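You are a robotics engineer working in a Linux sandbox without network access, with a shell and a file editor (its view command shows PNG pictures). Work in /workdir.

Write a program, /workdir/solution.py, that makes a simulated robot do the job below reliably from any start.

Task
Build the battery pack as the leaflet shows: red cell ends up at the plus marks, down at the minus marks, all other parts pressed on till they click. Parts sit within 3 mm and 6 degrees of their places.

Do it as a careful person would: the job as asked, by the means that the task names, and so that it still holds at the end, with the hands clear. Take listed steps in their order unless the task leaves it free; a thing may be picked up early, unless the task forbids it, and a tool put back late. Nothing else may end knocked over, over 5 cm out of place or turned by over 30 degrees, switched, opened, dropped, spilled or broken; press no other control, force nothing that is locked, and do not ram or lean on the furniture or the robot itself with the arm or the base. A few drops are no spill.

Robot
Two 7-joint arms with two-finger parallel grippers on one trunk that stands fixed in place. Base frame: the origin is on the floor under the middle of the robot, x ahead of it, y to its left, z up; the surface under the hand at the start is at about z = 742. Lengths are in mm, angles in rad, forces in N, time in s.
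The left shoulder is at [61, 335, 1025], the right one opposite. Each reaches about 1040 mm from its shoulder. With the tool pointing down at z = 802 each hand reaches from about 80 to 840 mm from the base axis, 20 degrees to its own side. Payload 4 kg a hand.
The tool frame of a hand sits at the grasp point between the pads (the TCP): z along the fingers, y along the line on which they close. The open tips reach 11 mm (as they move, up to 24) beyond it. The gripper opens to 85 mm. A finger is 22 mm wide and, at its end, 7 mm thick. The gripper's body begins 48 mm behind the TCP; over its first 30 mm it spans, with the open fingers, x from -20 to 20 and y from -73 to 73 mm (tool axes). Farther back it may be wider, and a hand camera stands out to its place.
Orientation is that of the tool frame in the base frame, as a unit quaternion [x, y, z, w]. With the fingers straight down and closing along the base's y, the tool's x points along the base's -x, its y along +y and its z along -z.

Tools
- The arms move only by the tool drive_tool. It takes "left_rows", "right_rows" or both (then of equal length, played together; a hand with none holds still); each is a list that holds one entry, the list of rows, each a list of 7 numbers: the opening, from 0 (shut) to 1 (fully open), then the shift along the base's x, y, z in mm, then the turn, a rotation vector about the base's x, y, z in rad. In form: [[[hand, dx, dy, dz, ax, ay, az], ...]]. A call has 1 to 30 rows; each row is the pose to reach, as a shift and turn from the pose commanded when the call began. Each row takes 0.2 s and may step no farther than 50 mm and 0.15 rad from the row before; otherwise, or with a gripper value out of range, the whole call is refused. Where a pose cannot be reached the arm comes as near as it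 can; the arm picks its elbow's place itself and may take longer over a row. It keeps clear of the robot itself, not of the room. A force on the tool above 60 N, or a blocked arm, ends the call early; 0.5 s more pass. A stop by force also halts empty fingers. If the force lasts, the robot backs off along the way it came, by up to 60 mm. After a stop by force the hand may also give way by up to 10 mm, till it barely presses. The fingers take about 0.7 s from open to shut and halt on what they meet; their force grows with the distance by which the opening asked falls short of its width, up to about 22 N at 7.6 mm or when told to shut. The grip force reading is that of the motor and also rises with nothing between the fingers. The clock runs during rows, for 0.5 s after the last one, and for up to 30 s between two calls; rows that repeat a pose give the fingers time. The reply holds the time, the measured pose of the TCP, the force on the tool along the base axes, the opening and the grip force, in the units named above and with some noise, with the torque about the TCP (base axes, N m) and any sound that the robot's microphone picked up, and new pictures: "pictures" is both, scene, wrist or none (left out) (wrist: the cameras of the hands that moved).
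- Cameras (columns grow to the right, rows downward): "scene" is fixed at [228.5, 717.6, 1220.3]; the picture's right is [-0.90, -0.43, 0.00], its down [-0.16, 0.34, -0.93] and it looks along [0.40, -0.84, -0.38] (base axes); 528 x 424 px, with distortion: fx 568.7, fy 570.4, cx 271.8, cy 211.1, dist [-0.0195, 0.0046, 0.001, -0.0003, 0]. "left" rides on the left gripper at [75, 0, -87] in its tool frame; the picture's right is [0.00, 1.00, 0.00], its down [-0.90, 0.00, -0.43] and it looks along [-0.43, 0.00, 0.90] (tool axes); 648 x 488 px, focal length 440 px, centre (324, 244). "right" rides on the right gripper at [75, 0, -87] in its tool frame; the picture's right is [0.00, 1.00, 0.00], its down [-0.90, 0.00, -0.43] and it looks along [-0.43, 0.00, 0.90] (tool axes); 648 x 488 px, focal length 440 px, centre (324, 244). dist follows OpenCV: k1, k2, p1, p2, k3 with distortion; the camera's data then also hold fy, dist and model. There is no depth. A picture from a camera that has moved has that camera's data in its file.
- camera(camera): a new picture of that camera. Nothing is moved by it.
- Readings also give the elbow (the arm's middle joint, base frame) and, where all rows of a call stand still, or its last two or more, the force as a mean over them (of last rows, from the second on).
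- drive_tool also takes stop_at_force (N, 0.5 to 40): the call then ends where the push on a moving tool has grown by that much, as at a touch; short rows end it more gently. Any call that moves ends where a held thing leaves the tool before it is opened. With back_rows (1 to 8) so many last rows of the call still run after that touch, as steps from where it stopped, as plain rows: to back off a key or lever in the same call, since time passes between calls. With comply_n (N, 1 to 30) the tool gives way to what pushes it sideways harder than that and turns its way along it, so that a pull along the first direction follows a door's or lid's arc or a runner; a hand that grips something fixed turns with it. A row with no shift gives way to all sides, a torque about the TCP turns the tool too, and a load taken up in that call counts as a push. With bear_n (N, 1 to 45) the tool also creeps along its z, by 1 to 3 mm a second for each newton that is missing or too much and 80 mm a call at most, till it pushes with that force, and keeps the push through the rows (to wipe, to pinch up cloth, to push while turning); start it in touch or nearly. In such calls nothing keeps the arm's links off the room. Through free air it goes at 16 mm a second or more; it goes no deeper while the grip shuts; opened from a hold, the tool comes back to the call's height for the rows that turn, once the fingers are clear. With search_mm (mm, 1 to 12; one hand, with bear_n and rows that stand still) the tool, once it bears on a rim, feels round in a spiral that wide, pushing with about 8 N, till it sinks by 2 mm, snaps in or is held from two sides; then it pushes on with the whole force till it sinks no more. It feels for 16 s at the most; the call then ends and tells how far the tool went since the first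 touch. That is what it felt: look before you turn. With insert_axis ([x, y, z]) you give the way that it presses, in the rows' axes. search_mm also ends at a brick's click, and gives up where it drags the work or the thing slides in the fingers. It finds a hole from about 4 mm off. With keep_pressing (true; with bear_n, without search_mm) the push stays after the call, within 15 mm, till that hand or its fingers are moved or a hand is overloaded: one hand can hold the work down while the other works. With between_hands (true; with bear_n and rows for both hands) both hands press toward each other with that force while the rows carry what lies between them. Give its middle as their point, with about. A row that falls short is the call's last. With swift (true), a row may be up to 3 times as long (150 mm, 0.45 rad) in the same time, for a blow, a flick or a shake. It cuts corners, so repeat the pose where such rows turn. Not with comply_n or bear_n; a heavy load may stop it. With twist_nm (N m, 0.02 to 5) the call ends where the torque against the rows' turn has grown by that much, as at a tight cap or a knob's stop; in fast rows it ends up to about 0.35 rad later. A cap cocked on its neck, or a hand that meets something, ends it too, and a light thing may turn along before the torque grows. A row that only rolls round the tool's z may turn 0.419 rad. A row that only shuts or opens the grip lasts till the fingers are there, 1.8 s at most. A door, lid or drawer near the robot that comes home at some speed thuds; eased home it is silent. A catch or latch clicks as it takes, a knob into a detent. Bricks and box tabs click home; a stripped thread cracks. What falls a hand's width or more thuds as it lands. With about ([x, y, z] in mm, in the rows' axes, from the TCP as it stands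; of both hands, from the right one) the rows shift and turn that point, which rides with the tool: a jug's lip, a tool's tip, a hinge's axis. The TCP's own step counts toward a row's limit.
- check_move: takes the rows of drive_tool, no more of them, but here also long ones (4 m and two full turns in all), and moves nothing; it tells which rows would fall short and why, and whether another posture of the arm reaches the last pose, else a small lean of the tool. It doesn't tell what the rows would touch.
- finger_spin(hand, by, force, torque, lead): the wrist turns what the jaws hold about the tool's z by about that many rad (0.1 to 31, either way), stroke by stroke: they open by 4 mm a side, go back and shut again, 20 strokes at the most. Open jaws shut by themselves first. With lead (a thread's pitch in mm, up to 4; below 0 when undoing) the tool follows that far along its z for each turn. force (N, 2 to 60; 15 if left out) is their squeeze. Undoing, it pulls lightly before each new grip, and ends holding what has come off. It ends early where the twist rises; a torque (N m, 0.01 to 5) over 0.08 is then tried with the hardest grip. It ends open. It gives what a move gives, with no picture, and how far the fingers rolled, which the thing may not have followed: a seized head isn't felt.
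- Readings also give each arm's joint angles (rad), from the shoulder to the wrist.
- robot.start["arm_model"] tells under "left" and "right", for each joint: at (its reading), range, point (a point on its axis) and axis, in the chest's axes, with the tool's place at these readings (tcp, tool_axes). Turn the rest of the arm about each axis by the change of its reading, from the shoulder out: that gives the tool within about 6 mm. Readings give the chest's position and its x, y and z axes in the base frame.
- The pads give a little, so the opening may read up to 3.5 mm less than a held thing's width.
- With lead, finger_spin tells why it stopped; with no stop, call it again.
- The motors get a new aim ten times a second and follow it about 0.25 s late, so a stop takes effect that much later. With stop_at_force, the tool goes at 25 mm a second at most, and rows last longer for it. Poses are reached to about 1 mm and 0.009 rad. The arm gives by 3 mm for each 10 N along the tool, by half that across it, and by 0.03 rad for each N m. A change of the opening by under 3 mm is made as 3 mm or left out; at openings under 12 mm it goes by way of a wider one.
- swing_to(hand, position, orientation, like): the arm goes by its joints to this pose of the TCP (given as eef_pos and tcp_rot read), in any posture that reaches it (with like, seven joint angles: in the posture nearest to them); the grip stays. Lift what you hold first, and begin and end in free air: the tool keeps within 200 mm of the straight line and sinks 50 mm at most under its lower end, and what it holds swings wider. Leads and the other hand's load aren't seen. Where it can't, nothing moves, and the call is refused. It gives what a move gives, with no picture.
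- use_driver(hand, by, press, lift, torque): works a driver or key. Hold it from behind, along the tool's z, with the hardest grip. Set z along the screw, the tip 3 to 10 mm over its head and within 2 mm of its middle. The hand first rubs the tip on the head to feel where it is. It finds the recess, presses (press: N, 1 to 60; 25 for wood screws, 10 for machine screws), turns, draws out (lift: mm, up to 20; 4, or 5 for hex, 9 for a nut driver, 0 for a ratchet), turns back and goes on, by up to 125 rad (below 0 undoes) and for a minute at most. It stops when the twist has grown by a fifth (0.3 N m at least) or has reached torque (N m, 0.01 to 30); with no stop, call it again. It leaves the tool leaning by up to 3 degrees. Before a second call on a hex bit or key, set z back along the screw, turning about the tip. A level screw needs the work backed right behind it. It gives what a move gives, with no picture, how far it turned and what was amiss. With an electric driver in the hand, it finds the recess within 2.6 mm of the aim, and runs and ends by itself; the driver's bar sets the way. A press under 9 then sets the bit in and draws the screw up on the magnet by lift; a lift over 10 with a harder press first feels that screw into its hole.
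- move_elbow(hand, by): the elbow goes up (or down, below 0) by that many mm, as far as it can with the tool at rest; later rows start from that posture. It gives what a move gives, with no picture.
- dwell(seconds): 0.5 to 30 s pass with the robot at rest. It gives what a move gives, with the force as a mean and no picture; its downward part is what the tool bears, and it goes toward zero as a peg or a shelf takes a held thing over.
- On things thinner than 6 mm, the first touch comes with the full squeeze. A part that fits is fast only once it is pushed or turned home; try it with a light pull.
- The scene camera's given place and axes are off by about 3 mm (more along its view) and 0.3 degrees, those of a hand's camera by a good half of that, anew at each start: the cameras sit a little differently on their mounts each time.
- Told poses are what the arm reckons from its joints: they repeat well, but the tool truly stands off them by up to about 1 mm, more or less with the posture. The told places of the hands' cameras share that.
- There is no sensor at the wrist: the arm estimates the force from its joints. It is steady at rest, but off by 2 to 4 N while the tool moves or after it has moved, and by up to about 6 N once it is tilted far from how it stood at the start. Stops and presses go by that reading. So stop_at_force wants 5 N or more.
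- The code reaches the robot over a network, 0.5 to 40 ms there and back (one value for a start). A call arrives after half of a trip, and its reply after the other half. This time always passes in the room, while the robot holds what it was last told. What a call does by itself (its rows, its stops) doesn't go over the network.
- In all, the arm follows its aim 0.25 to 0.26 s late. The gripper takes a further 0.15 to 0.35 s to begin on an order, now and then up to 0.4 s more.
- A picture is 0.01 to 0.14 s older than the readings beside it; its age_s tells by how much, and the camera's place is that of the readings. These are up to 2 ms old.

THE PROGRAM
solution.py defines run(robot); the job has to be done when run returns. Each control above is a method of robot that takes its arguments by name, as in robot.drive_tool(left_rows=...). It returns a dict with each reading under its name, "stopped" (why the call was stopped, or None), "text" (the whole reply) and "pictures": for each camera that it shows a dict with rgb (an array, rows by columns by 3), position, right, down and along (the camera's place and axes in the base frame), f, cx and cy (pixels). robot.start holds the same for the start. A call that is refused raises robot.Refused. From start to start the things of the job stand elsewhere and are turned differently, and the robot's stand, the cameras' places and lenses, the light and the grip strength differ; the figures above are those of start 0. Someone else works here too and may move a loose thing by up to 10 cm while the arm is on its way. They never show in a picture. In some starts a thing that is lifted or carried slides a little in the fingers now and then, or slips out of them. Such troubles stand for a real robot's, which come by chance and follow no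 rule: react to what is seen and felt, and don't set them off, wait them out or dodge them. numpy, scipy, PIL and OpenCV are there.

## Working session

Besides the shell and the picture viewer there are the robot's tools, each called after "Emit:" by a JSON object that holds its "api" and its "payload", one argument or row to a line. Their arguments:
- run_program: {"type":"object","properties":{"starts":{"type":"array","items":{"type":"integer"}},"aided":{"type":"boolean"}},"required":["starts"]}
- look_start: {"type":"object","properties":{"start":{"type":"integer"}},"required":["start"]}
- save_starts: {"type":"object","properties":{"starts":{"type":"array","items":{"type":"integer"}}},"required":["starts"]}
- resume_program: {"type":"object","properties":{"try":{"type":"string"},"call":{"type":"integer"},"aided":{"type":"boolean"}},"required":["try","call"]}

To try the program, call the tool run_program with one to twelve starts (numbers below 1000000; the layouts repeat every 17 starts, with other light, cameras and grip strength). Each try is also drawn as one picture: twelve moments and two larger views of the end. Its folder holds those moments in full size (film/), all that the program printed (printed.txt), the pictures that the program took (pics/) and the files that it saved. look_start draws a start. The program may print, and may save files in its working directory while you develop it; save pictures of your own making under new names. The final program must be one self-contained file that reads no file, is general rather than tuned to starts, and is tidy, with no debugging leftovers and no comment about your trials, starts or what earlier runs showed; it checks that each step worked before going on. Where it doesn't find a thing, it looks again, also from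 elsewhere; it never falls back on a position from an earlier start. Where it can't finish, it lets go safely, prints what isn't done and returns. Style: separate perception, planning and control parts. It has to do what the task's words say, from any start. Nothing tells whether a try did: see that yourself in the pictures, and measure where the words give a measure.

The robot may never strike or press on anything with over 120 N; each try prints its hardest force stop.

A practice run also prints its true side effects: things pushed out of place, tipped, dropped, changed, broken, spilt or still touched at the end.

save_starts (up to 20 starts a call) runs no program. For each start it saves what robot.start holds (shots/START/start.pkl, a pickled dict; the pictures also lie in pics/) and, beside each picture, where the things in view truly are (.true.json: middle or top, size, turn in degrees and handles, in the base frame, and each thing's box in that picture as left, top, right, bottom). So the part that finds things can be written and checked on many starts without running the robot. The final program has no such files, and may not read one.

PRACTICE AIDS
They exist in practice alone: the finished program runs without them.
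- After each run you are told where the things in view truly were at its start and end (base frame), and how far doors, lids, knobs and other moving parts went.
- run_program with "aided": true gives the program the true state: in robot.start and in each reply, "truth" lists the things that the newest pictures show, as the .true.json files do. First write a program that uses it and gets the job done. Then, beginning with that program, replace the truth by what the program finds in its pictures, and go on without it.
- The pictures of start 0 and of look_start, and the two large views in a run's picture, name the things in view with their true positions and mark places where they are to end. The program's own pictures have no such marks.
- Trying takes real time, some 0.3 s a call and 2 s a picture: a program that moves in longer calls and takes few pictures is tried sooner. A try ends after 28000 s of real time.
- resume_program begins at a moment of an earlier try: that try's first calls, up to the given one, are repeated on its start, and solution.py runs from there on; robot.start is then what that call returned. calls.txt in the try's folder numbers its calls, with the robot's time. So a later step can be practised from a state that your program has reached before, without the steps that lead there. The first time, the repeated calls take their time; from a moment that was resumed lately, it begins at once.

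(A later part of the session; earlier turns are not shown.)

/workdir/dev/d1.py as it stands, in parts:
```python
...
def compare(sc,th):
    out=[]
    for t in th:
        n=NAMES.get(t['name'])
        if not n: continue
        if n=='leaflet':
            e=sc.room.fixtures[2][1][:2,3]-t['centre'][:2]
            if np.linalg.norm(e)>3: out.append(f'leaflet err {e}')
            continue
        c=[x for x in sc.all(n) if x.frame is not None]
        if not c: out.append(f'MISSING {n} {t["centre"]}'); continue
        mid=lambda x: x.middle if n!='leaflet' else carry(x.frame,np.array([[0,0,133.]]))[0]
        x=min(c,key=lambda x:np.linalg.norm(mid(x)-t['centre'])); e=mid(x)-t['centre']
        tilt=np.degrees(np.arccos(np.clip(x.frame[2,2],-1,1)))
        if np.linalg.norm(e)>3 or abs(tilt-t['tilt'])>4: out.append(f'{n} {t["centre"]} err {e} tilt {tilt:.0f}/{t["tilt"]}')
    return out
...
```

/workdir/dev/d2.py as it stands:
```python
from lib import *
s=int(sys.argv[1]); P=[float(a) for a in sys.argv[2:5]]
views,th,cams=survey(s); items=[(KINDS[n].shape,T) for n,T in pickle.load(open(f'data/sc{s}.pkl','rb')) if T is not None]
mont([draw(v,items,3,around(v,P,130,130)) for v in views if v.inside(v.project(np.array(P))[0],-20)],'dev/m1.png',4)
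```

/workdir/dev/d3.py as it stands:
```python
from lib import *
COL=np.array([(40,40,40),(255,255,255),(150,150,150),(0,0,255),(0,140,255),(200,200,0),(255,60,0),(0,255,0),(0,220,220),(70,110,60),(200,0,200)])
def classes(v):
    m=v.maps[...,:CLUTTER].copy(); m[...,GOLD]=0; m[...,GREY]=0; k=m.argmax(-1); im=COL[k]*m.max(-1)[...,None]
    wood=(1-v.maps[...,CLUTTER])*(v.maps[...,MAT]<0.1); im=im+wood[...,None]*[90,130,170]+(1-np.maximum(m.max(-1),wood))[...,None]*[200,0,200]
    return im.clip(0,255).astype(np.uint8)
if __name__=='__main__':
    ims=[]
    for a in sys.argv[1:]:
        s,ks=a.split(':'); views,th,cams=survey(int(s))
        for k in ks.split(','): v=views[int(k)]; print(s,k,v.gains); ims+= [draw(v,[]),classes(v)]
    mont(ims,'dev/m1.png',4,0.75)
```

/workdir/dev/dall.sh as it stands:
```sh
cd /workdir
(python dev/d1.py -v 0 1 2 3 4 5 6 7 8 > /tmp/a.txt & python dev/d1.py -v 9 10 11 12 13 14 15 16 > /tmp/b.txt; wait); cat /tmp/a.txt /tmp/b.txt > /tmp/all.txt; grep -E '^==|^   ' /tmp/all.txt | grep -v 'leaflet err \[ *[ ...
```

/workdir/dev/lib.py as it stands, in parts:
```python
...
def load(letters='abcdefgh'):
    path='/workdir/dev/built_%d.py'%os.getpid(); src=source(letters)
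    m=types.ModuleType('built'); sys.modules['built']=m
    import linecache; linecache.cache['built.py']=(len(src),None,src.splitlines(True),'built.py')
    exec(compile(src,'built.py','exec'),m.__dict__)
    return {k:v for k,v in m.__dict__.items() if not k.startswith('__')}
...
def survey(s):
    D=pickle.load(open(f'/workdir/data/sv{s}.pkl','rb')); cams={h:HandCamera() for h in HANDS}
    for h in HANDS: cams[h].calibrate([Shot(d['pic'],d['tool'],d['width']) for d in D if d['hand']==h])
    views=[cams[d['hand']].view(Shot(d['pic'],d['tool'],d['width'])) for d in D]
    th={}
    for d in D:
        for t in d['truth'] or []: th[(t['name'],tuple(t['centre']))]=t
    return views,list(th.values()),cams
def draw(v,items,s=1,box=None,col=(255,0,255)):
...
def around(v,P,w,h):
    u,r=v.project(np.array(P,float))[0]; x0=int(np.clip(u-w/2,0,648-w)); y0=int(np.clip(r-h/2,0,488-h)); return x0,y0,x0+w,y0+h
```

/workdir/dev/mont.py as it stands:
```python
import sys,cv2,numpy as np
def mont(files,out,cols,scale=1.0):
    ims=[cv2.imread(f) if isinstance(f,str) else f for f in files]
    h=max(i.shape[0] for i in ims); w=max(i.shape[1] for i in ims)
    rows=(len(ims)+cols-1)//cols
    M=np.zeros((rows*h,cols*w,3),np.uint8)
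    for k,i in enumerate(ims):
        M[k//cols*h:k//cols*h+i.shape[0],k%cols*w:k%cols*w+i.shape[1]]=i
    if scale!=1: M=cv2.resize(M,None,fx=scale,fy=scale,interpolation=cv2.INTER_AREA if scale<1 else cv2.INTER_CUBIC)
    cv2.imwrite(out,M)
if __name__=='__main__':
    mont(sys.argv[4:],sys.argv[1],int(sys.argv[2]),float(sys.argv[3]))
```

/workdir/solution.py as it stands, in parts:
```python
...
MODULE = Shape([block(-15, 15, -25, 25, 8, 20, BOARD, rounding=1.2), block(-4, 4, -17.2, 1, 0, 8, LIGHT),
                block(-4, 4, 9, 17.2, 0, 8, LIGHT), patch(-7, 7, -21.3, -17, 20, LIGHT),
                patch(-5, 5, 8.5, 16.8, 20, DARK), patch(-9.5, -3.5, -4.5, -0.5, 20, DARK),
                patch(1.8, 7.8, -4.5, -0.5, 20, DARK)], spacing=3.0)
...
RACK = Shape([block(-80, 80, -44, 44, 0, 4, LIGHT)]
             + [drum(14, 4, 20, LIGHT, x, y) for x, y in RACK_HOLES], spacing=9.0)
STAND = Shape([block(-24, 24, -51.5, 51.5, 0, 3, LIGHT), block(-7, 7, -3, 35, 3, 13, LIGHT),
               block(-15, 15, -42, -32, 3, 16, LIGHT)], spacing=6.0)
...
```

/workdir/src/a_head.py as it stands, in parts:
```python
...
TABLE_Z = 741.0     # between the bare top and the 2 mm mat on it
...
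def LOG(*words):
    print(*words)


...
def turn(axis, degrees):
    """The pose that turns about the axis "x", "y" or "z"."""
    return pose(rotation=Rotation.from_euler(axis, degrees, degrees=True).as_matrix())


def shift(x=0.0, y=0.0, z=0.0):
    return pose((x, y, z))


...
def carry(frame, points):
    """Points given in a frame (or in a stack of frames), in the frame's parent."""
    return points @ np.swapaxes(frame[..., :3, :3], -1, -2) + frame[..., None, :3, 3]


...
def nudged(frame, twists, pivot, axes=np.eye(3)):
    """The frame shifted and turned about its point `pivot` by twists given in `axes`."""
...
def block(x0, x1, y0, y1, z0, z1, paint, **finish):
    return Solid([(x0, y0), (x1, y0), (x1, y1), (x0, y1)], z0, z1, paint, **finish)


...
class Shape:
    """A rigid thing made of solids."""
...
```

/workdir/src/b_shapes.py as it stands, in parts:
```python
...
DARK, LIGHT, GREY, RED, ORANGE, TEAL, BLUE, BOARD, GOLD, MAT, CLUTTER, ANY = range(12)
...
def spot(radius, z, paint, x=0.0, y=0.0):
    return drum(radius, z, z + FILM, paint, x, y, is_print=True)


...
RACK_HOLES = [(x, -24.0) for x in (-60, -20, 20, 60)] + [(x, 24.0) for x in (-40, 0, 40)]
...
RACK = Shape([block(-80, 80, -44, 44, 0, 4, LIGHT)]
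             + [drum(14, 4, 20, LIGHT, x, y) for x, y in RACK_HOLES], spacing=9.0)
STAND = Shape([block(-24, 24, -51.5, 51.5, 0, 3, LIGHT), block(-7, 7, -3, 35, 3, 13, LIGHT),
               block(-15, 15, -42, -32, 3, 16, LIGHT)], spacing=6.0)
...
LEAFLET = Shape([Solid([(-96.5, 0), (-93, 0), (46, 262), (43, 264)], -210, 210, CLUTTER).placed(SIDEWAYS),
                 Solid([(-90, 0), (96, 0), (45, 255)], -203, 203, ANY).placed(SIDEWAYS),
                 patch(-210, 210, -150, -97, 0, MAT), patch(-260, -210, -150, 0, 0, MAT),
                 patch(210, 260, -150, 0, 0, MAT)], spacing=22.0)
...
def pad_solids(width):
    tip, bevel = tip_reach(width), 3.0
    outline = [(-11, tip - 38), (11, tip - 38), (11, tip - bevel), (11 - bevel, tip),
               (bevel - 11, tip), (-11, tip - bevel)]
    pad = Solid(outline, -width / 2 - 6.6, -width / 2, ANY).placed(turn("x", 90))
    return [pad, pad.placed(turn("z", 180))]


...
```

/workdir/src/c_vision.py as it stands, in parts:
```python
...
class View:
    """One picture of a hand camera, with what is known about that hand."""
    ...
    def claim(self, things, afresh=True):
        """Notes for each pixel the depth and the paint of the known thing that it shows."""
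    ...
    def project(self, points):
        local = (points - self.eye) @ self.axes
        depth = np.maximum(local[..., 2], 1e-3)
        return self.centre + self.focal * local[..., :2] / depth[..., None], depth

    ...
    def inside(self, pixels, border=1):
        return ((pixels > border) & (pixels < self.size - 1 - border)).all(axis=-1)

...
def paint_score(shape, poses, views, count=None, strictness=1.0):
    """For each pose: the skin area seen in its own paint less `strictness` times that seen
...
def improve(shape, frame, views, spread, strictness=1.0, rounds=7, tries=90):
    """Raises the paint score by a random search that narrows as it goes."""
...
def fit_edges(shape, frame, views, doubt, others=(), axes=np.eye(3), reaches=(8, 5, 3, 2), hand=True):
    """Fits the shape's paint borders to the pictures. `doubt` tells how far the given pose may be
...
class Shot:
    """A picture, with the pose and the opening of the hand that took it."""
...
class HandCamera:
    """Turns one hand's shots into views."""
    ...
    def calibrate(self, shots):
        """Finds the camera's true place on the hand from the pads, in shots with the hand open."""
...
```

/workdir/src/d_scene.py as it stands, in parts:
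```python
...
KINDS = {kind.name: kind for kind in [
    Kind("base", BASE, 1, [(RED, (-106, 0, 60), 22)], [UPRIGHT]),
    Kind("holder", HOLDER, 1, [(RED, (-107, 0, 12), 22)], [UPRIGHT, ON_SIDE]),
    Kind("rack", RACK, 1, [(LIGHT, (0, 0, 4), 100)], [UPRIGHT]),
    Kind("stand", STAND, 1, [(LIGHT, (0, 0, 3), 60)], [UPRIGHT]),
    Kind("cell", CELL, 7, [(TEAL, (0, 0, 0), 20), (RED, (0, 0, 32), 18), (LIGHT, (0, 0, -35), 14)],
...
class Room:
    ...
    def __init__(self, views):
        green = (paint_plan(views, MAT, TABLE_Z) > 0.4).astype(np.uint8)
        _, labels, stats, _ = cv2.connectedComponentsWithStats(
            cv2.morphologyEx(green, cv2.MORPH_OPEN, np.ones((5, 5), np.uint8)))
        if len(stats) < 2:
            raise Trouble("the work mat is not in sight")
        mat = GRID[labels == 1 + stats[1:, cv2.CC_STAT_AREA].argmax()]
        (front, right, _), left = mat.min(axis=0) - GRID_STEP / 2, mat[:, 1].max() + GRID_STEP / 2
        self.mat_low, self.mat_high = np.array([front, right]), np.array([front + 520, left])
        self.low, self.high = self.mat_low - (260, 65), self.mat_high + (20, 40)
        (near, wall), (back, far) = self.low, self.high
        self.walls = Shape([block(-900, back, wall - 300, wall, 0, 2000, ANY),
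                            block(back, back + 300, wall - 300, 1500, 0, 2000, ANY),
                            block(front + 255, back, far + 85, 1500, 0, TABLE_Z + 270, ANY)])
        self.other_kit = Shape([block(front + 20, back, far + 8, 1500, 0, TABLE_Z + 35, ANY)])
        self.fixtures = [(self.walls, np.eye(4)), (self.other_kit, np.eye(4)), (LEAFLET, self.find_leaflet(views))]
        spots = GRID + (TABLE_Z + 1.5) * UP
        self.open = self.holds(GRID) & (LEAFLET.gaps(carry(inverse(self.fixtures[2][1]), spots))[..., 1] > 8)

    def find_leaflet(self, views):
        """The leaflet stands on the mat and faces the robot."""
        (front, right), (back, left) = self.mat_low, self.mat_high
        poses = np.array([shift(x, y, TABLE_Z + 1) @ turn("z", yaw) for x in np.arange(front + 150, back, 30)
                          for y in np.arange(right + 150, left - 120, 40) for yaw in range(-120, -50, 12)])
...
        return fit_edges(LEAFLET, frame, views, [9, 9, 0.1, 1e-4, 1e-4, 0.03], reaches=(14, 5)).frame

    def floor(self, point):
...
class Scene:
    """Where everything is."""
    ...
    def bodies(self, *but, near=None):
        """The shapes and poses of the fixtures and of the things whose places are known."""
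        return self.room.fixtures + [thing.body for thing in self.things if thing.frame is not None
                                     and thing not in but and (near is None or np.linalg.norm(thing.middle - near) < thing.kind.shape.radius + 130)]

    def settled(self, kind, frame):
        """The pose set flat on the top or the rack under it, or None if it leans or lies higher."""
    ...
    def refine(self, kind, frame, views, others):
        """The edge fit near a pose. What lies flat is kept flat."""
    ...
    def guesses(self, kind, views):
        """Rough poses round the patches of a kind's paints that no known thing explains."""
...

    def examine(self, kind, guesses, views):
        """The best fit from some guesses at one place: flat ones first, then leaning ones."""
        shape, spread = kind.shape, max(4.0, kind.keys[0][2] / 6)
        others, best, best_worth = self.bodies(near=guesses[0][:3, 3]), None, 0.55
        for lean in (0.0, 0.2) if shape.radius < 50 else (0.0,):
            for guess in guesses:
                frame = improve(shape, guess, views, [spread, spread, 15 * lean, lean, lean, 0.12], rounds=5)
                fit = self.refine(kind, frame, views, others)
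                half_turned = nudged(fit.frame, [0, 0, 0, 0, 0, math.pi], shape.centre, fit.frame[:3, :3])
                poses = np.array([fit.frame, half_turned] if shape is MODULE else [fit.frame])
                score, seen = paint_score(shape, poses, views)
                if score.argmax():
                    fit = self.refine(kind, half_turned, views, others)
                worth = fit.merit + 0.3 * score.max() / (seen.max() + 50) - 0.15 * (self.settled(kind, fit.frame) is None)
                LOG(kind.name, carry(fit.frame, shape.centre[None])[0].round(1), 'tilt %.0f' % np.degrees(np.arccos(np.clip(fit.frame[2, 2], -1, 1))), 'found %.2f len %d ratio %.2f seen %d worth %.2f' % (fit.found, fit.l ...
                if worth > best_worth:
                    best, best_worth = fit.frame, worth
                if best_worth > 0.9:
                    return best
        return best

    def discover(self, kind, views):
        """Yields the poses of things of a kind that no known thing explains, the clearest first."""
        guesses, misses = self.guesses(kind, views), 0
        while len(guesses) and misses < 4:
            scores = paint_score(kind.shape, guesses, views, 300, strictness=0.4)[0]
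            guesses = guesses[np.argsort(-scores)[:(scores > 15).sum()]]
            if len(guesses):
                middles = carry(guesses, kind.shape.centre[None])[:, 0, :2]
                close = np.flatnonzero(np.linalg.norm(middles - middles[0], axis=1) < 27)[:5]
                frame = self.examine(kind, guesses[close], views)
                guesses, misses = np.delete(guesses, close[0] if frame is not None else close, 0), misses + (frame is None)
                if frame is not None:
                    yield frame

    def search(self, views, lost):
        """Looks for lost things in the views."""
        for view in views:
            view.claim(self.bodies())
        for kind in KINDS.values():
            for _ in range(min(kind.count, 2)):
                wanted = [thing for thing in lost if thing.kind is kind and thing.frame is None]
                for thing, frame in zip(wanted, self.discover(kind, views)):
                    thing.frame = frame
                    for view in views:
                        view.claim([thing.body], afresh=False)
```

```bash
cd /workdir && python - <<'EOF'
s=open('src/b_shapes.py').read()
s=s.replace('''for x, y in RACK_HOLES], spacing=9.0)''','''for x, y in RACK_HOLES]
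             + [spot(11.5, 20, ANY, x, y) for x, y in RACK_HOLES], spacing=9.0)''')
open('src/b_shapes.py','w').write(s)
s=open('src/d_scene.py').read()
s=s.replace('''Shape([block(front + 20, back, far + 8, 1500, 0, TABLE_Z + 35, ANY)])''','''Shape([block(front + 20, back, far + 8, 1500, 0, TABLE_Z + 35, ANY),
                                block(front - 5, back, left + 13, 1500, 0, TABLE_Z + 1, BLUE)])''')
s=s.replace('''    def examine(self, kind, guesses, views):''','''    def examine(self, kind, guesses, views, least):''').replace('None, 0.55\n','None, least\n')
s=s.replace('def discover(self, kind, views):','def discover(self, kind, views, least):').replace('guesses[close], views)','guesses[close], views, least)')
s=s.replace('misses < 4','misses < 3')
a=s.index('        for kind in KINDS.values():\n            for _ in')
s=s[:a]+'''        for least, kind in itertools.product((0.72, 0.55), KINDS.values()):
            wanted = [thing for thing in lost if thing.kind is kind and thing.frame is None]
            for thing, frame in zip(wanted, self.discover(kind, views, least)):
                thing.frame = frame
                for view in views:
                    view.claim([thing.body], afresh=False)
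        for thing in lost:
            if thing.frame is not None:
                thing.frame = self.refine(thing.kind, thing.frame, views, self.bodies(thing, near=thing.middle)).frame
'''
s=s.replace('''        frame = poses[paint_score(LEAFLET, poses, views, 150, strictness=12)[0].argmax()]
        frame = improve(LEAFLET, frame, views, [20, 20, 0, 0, 0, 0.1], strictness=12)
        return fit_edges(LEAFLET, frame, views, [9, 9, 0.1, 1e-4, 1e-4, 0.03], reaches=(14, 5)).frame
''','''        poses = poses[np.argsort(-paint_score(LEAFLET, poses, views, 150, strictness=12)[0])[:3]]
        poses = [improve(LEAFLET, frame, views, [20, 25, 0, 0, 0, 0.1], strictness=12) for frame in poses]
        return max((fit_edges(LEAFLET, frame, views, [9, 9, 0.1, 1e-4, 1e-4, 0.03], reaches=(20, 10, 4))
                    for frame in poses), key=lambda fit: fit.found).frame
''')
open('src/d_scene.py','w').write(s)
EOF
bash dev/dall.sh; python dev/d1.py -v 0 | grep -E "^link" | cut -c1-110;  python dev/d2.py 0 718 -418 753
```

```text
== 0 [ 458. -430.] [978. 278.] lost [] 17.9
    cell [371.0, 68.0, 775.0] err [-1.44  4.63  1.11] tilt 10/0
== 1 [ 458. -430.] [978. 278.] lost [] 14.5
== 2 [ 558. -530.] [1078.  178.] lost [] 12.5
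    stand [773.0, -327.0, 750.0] err [ 3.01 -2.81 -0.05] tilt 0/0
== 3 [ 458. -430.] [978. 278.] lost [] 13.7
== 4 [ 510. -478.] [1030.  226.] lost [] 16.6
    leaflet err [ 7.3  -0.32]
== 5 [ 458. -430.] [978. 278.] lost [] 15.1
    fuse [572.0, -247.0, 748.0] err [ 0.47  0.14 -1.41] tilt 88/75
== 6 [ 458. -430.] [978. 278.] lost ['rack', 'cell'] 12.1
    base [388.0, -23.0, 783.0] err [-1.06 -2.56 -1.26] tilt 0/0
    cell [527.0, 183.0, 781.0] err [ 0.76 -0.7  -3.79] tilt 0/0
    cell [576.0, 111.0, 752.0] err [ 0.11 -3.36  0.67] tilt 90/90
    cell [607.0, 186.0, 781.0] err [-20.2  45.8  -3.9] tilt 180/180
    cell [713.0, 87.0, 777.0] err [ 1.89 -2.84  0.14] tilt 0/0
    cell [546.0, 232.0, 781.0] err [ 0.47 -1.99 -3.86] tilt 180/180
    cell [586.0, 233.0, 781.0] err [ 0.8 -1.2 -3.9] tilt 180/180
    cell [721.0, 202.0, 777.0] err [ 1.93 -2.48  0.11] tilt 0/0
    link [582.0, -48.0, 753.0] err [ 0.66 -3.52  0.74] tilt 0/0
    MISSING rack [587.0, 209.0, 752.0]
== 7 [ 458. -530.] [978. 178.] lost [] 9.3
    cell [659.0, 177.0, 777.0] err [ 0.24  2.47 -1.94] tilt 0/0
== 8 [ 458. -530.] [978. 178.] lost [] 9.7
== 9 [ 458. -430.] [978. 278.] lost ['rack', 'cell', 'cell'] 14.6
    cell [556.0, 187.0, 781.0] err [ 3.14  2.65 -0.27] tilt 8/0
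    cell [596.0, 187.0, 781.0] err [-36.86   2.65  -0.27] tilt 8/180
    cell [536.0, 234.0, 781.0] err [ 0.3   1.42 -3.82] tilt 180/180
    cell [576.0, 235.0, 781.0] err [-39.7    0.42  -3.82] tilt 180/180
    cell [646.0, 234.0, 781.0] err [ 1.23  0.81 -3.94] tilt 0/0
    link [750.0, -315.0, 753.0] err [3.25 0.48 0.53] tilt 0/0
    module [833.0, -301.0, 752.0] err [3.25 0.45 0.07] tilt 0/0
    MISSING rack [576.0, 211.0, 752.0]
== 10 [ 458. -430.] [978. 278.] lost ['link'] 16.5
    link [381.0, -153.0, 751.0] err [ 150.2  -193.      2.44] tilt 0/0
== 11 [ 558. -482.] [1078.  226.] lost [] 9.3
    stand [773.0, -278.0, 750.0] err [ 2.39 -1.92 -0.03] tilt 0/0
== 12 [ 458. -430.] [978. 278.] lost [] 19.3
== 13 [ 558. -430.] [1078.  278.] lost [] 15.4
== 14 [ 510. -478.] [1030.  226.] lost [] 12.5
== 15 [ 458. -530.] [978. 178.] lost [] 15.1
    link [519.0, -543.0, 753.0] err [ 0.77 -2.64 -1.47] tilt 0/4
    stand [673.0, -327.0, 750.0] err [ 2.15 -2.85 -0.07] tilt 0/0
== 16 [ 558. -430.] [1078.  278.] lost ['rack'] 18.5
    cell [693.0, 167.0, 781.0] err [ 1.97  1.57 -3.89] tilt 180/180
    cell [633.0, 215.0, 781.0] err [ 1.27  1.93 -3.9 ] tilt 180/180
    cell [673.0, 215.0, 781.0] err [ 1.37  2.35 -3.89] tilt 180/180
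    cell [757.0, 283.0, 753.0] err [-0.14  1.83 -2.42] tilt 90/90
    MISSING rack [673.0, 191.0, 752.0]
link [ 489.8 -194.4  753.5] tilt 0 found 0.90 len 1504 ratio 0.96 seen 4439 worth 1.17
link [ 382.  -296.7  751.5] tilt 0 found 0.98 len 1014 ratio 0.88 seen 3445 worth 1.22
link [ 718.3 -417.3  753.5] tilt 0 found 1.00 len 820 ratio 0.89 seen 3287 worth 1.23
```

View /workdir/dev/m1.png

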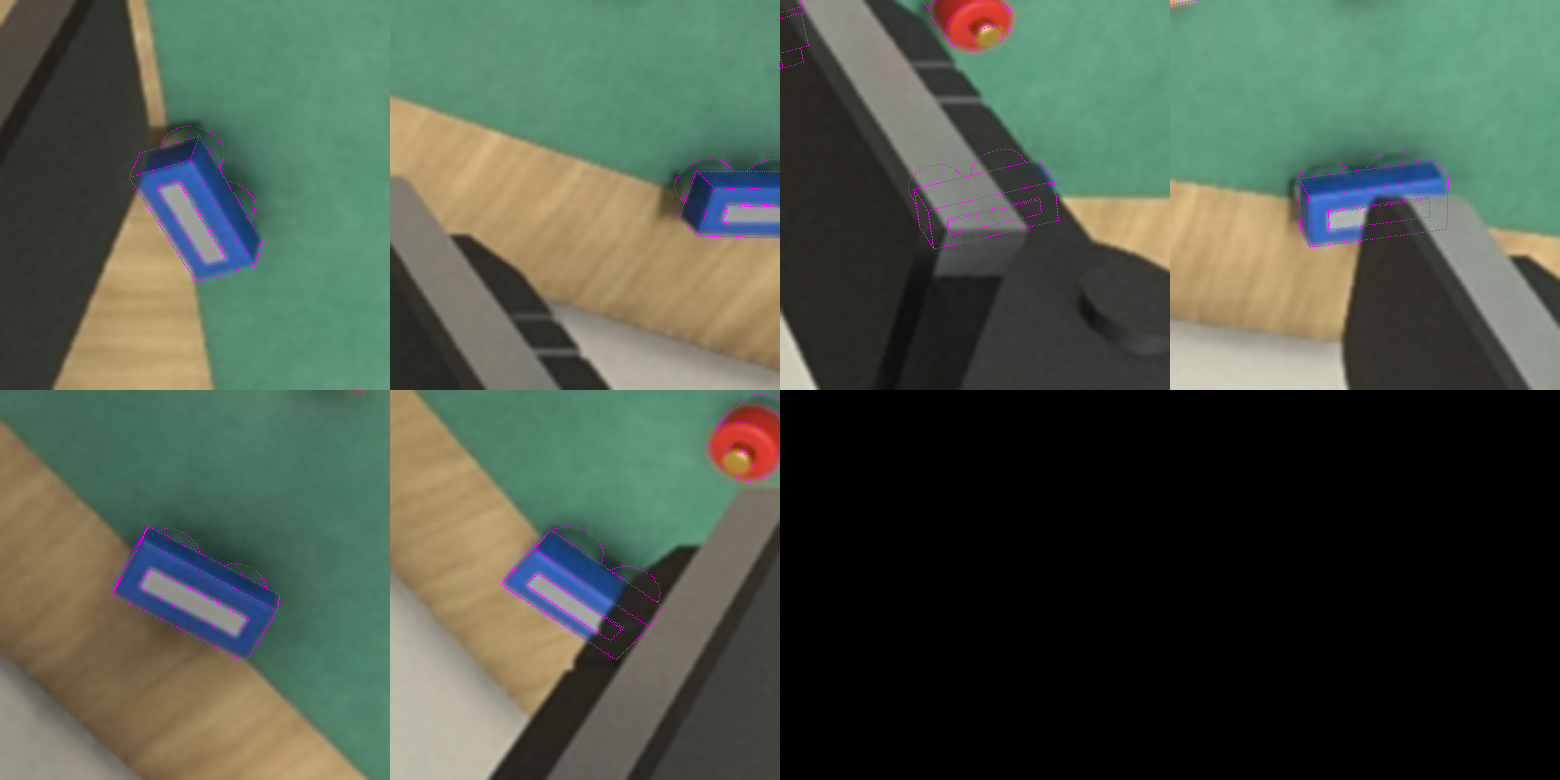

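```bash
cd /workdir && for s in 6 9 16; do python dev/d1.py -v $s | grep -E "^rack" | cut -c1-110; done; python dev/d1.py -v 10 | grep -E "^link" | cut -c1-110; cat > dev/d5.py <<'EOF'
from lib import *
from d3 import classes
ims=[]
for s in (6,9,16):
    views,th,cams=survey(s); t=[t for t in th if t['name']=='cell rack'][0]; T=shift(*t['centre'])@turn('z',t['yaw'])@shift(z=-10)
    sc=Scene(views)
    f=fit_edges(RACK,T,views,[3,3,.3,.004,.004,.05],sc.bodies()); print(s,f.found,f.length,paint_score(RACK,T[None],views))
    for v in [v for v in views if v.inside(v.project(T[:3,3])[0],30)][:2]:
        b=around(v,T[:3,3],240,240); ims+=[draw(v,[(RACK,T)],2,b),cv2.resize(classes(v)[b[1]:b[3],b[0]:b[2]],None,fx=2,fy=2)]
mont(ims,'dev/m1.png',4)
EOF
python dev/d5.py
```

```text
rack [587.  207.3 752.4] tilt 0 found 0.45 len 4215 ratio 0.32 seen 21303 worth 0.55
rack [ 724.3 -208.8  752. ] tilt 0 found 0.08 len 4499 ratio -0.07 seen 20919 worth 0.06
rack [587.  207.3 752.4] tilt 0 found 0.45 len 4215 ratio 0.32 seen 21303 worth 0.55
rack [576.5 212.2 752. ] tilt 0 found 0.43 len 4482 ratio 0.38 seen 21086 worth 0.54
rack [576.5 212.2 752. ] tilt 0 found 0.43 len 4482 ratio 0.38 seen 21086 worth 0.54
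rack [673.4 192.6 751.9] tilt 0 found 0.40 len 4014 ratio 0.33 seen 20307 worth 0.50
rack [ 821.4 -198.9  752.1] tilt 0 found 0.08 len 2835 ratio -0.01 seen 13284 worth 0.08
rack [673.4 192.6 751.9] tilt 0 found 0.40 len 4000 ratio 0.33 seen 20307 worth 0.50
link [ 531.2 -346.   753.4] tilt 0 found 0.95 len 1438 ratio 0.93 seen 5105 worth 1.21
link [ 609.5 -332.   753.5] tilt 0 found 0.96 len 1202 ratio 0.93 seen 4327 worth 1.21
link [580.7 333.6 765. ] tilt 90 found 0.03 len 428 ratio 0.40 seen 2497 worth 0.15
link [592.6 331.9 751.5] tilt 0 found 0.00 len 138 ratio 0.55 seen 1757 worth 0.16
link [579.4 339.7 778. ] tilt 51 found 0.02 len 1056 ratio 0.34 seen 4309 worth -0.03
link [587.1 328.8 762.2] tilt 44 found 0.05 len 464 ratio 0.55 seen 2346 worth 0.06
link [774.9 331.  751.5] tilt 0 found 0.01 len 128 ratio 0.61 seen 1408 worth 0.18
link [780.5 327.5 765. ] tilt 90 found 0.01 len 304 ratio 0.48 seen 1716 worth 0.15
link [772.9 326.3 760.8] tilt 36 found 0.00 len 422 ratio 0.57 seen 1702 worth 0.02
link [772.2 335.6 780.3] tilt 61 found 0.02 len 584 ratio 0.40 seen 2663 worth -0.01
link [491.7 336.2 765. ] tilt 90 found 0.06 len 278 ratio 0.42 seen 2066 worth 0.18
link [484.9 342.1 751.5] tilt 0 found 0.08 len 234 ratio 0.50 seen 1598 worth 0.21
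link [493.8 341.5 769.1] tilt 80 found 0.13 len 428 ratio 0.43 seen 2658 worth 0.10
link [484.6 331.2 760.2] tilt 50 found 0.05 len 570 ratio 0.54 seen 1815 worth 0.05
link [580.7 333.6 765. ] tilt 90 found 0.03 len 428 ratio 0.40 seen 2497 worth 0.15
link [592.6 331.9 751.5] tilt 0 found 0.00 len 138 ratio 0.55 seen 1757 worth 0.16
link [579.4 339.7 778. ] tilt 51 found 0.02 len 1056 ratio 0.34 seen 4309 worth -0.03
link [587.1 328.8 762.2] tilt 44 found 0.05 len 464 ratio 0.55 seen 2346 worth 0.06
link [774.9 331.  751.5] tilt 0 found 0.01 len 128 ratio 0.61 seen 1408 worth 0.18
link [780.5 327.5 765. ] tilt 90 found 0.01 len 304 ratio 0.48 seen 1716 worth 0.15
link [772.9 326.3 760.8] tilt 36 found 0.00 len 422 ratio 0.57 seen 1702 worth 0.02
link [772.2 335.6 780.3] tilt 61 found 0.02 len 584 ratio 0.40 seen 2663 worth -0.01
link [491.7 336.2 765. ] tilt 90 found 0.06 len 278 ratio 0.42 seen 2066 worth 0.18
link [484.9 342.1 751.5] tilt 0 found 0.08 len 234 ratio 0.50 seen 1598 worth 0.21
link [493.8 341.5 769.1] tilt 80 found 0.13 len 428 ratio 0.43 seen 2658 worth 0.10
link [484.6 331.2 760.2] tilt 50 found 0.05 len 570 ratio 0.54 seen 1815 worth 0.05
6 0.6620442101680556 4248.021403974608 (array([9883.5]), array([20458.8]))
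9 0.6578587674606101 4556.981449803356 (array([12131.77]), array([20439.99]))
16 0.6299167561147201 4101.6266526913305 (array([9857.51]), array([20033.01]))
```

View /workdir/dev/m1.png

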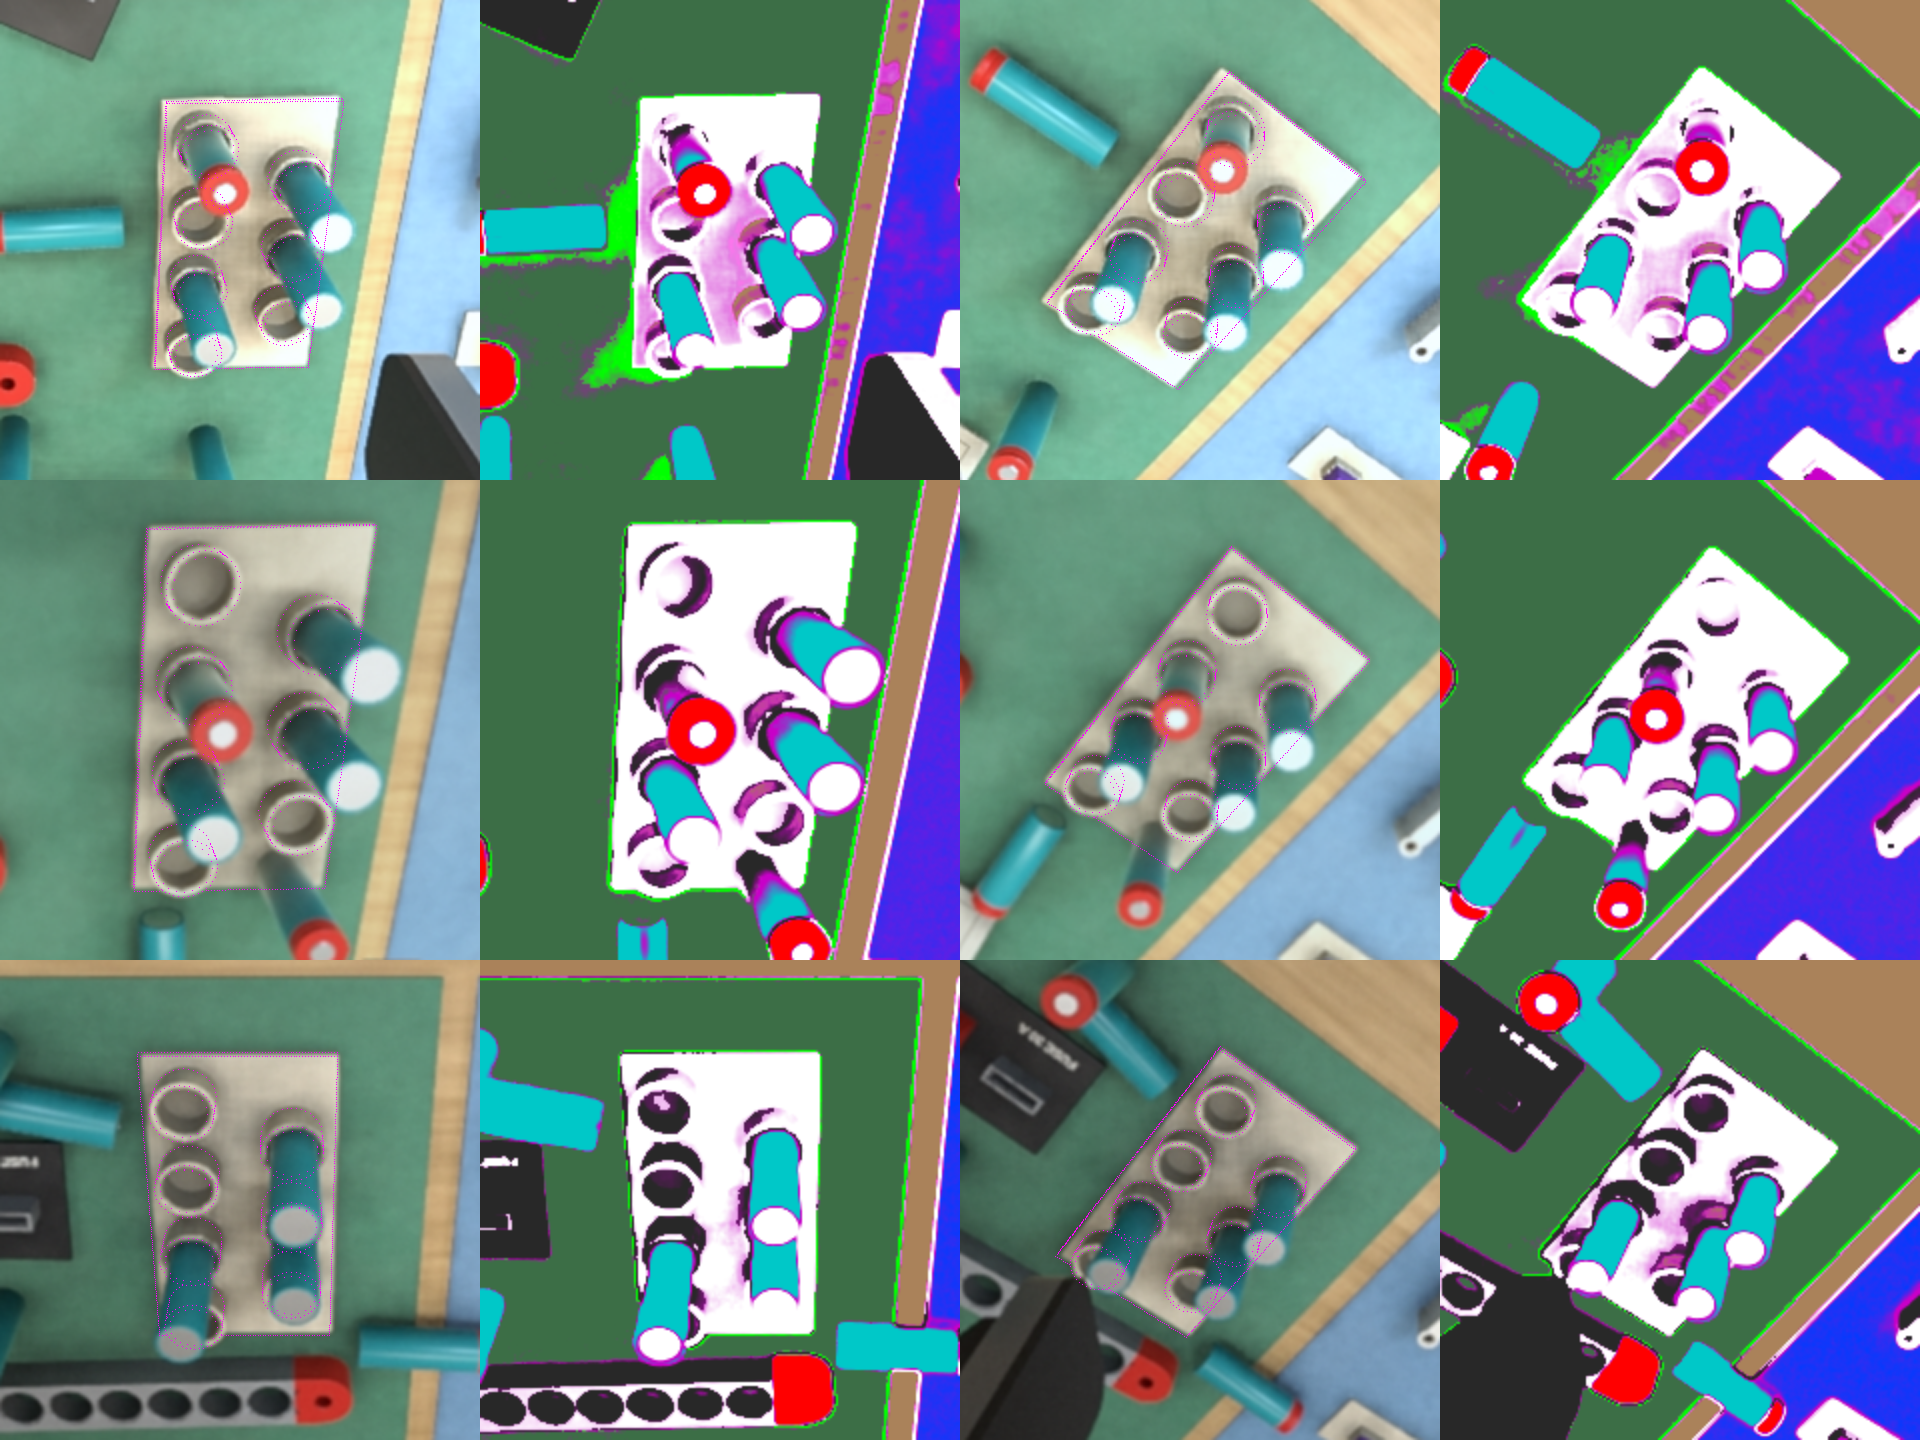

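```bash
cd /workdir && python - <<'EOF'
s=open('src/d_scene.py').read()
s=s.replace('far + 8, 1500, 0, TABLE_Z + 35, ANY)','far + 8, 1500, 0, TABLE_Z + 35, BLUE)')
a=s.index('    def examine('); b=s.index('    def discover(')
s=s[:a]+'''    def judge(self, kind, frame, views, others):
        """The fit near a pose, or near that pose half turned, and how believable it is."""
        shape, verdicts = kind.shape, []
        for half_turns in range(2 if shape in (MODULE, RACK, STAND) else 1):
            frame = nudged(frame, [0, 0, 0, 0, 0, half_turns * math.pi], shape.centre, frame[:3, :3])
            fit = self.refine(kind, frame, views, others)
            frame, (score, seen) = fit.frame, paint_score(shape, fit.frame[None], views)
            leaning = self.settled(kind, frame) is None
            verdicts.append((frame, fit.merit + 0.3 * score[0] / (seen[0] + 50) - 0.15 * leaning))
            LOG(kind.name, carry(fit.frame, shape.centre[None])[0].round(1), 'tilt %.0f' % np.degrees(np.arccos(np.clip(fit.frame[2, 2], -1, 1))), 'found %.2f len %d ratio %.2f seen %d worth %.2f' % (fit.found, fit.length, score.max() / (seen[0] + 1), seen[0], verdicts[-1][1]))
        return max(verdicts, key=lambda verdict: verdict[1])

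    def examine(self, kind, guesses, views, least):
        """The most believable pose from some guesses at one place: flat ones first, then leaning ones."""
        spread = max(4.0, kind.keys[0][2] / 6)
        others, best = self.bodies(near=guesses[0][:3, 3]), None
        for lean, guess in itertools.product((0.0, 0.2) if kind.shape.radius < 50 else (0.0,), guesses):
            frame = improve(kind.shape, guess, views, [spread, spread, 15 * lean, lean, lean, 0.12], rounds=5)
            frame, worth = self.judge(kind, frame, views, others)
            if worth > least:
                best, least = frame, worth
            if least > (0.75 if lean else 0.9) and best is not None:
                break
        return best

'''+s[b:]
open('src/d_scene.py','w').write(s)
s=open('dev/d1.py').read()
s=s.replace("        if np.linalg.norm(e)>3 or","        yaw=(np.degrees(np.arctan2(x.frame[1,0],x.frame[0,0]))-t['yaw']+180)%360-180\n        if n in('module','rack','stand','holder','base') and abs(yaw)>4: out.append(f'{n} YAW {yaw:.0f}')\n        if np.linalg.norm(e)>3.5 or")
open('dev/d1.py','w').write(s)
EOF
bash dev/dall.sh; python dev/b1.py 6 9 15 > /tmp/c.txt & python dev/b1.py 7 16 2; wait; cat /tmp/c.txt
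```

```text
== 0 [ 458. -430.] [978. 278.] lost [] 14.1
    cell [371.0, 68.0, 775.0] err [-1.44  4.63  1.11] tilt 10/0
== 1 [ 458. -430.] [978. 278.] lost [] 13.8
== 2 [ 558. -530.] [1078.  178.] lost [] 13.1
    stand [773.0, -327.0, 750.0] err [ 2.7  -2.98 -0.07] tilt 0/0
== 3 [ 458. -430.] [978. 278.] lost [] 12.3
== 4 [ 510. -478.] [1030.  226.] lost [] 17.2
    leaflet err [ 7.3  -0.32]
== 5 [ 458. -430.] [978. 278.] lost [] 9.1
    fuse [572.0, -247.0, 748.0] err [ 0.47  0.14 -1.41] tilt 88/75
== 6 [ 458. -430.] [978. 278.] lost [] 11.6
    cell [607.0, 186.0, 781.0] err [ 0.42 -4.04  0.05] tilt 180/180
    link [582.0, -48.0, 753.0] err [ 0.66 -3.52  0.74] tilt 0/0
== 7 [ 458. -530.] [978. 178.] lost [] 5.9
== 8 [ 458. -530.] [978. 178.] lost [] 6.5
    cell [700.0, 47.0, 766.0] err [-8.75  0.72 -3.14] tilt 118/64
== 9 [ 458. -430.] [978. 278.] lost [] 13.8
    stand YAW -180
== 10 [ 458. -430.] [978. 278.] lost [] 11.9
    stand YAW -180
== 11 [ 558. -482.] [1078.  226.] lost [] 9.7
== 12 [ 458. -430.] [978. 278.] lost [] 14.2
== 13 [ 558. -430.] [1078.  278.] lost [] 9.7
== 14 [ 510. -478.] [1030.  226.] lost [] 11.7
== 15 [ 458. -530.] [978. 178.] lost [] 10.7
    stand [673.0, -327.0, 750.0] err [ 2.14 -2.87 -0.08] tilt 0/0
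== 16 [ 558. -430.] [1078.  278.] lost [] 10.8
7 | 0.65  | 0.46 [ 0.1   0.24 -0.21] [0.17 0.03 0.1 ] | 0.46 [-0.16  0.32  1.1   0.15  0.28 -0.21] [ 0.27 -0.47  0.94  0.11 -0.02  0.09]
16 | 0.76  | 0.48 [ 0.13 -0.12  0.11] [-0.07  0.19  0.03] | 0.47 [-0.34  0.82  0.29  0.25 -0.09  0.16] [ 1.06 -0.13  0.16 -0.09  0.02  0.04]
2 | 0.79  | 0.47 [ 0.13 -0.07  0.04] [-0.02  0.22 -0.07] | 0.47 [ 1.32 -0.    1.19  0.15 -0.25 -0.01] [ 0.78 -0.28  1.1  -0.07  0.1  -0.06]
6 | 1.51  | 0.59 [-0.69 -0.3  -0.2 ] [-0.09  0.1   0.13] | 0.47 [-3.64  3.56  5.74  0.07  0.09 -0.  ] [-1.   -0.23  0.08 -0.15  0.31  0.1 ]
9 | 1.05  | 0.54 [ 0.03 -0.08 -0.15] [ 0.35  0.08 -0.09] | 0.52 [-1.18  0.98  1.03  0.17  0.12 -0.1 ] [ 0.6   0.3   1.35  0.39 -0.03 -0.08]
15 | 0.68  | 0.54 [ 0.1   0.1  -0.49] [-0.05  0.03 -0.12] | 0.53 [ 3.58 -2.66 -0.95 -0.39 -0.39 -0.61] [ 0.65  0.22  1.29 -0.   -0.08 -0.1 ]
```

```bash
cd /workdir && cat > dev/p2.py <<'EOF'
from lib import *
ims=[]
for s in (6,15,13):
    D=[d for d in pickle.load(open(f'data/sv{s}.pkl','rb')) if d['hand']=='left']; d=D[-1]
    cam=HandCamera(); cam.calibrate([Shot(d['pic'],d['tool'],d['width']) for d in D]); print(s,cam.offset)
    blend=np.mean([e['pic']['rgb'] for e in D],0)
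    v=View(Shot({**d['pic'],'rgb':blend},d['tool'],d['width']),cam.offset,np.ones(3,np.float32)); pads=Shape(pad_solids(d['width']))
    v.rgb=v.rgb**0.6
    ims.append(draw(v,[(pads,d['tool'])],2.5,(0,290,648,488),(0,0,255)))
mont(ims,'dev/m1.png',1)
EOF
python dev/p2.py
```

```text
6 [ 2.18 -3.94  0.14]
15 [1.47 0.33 1.51]
13 [-2.16 -0.2   4.92]
```

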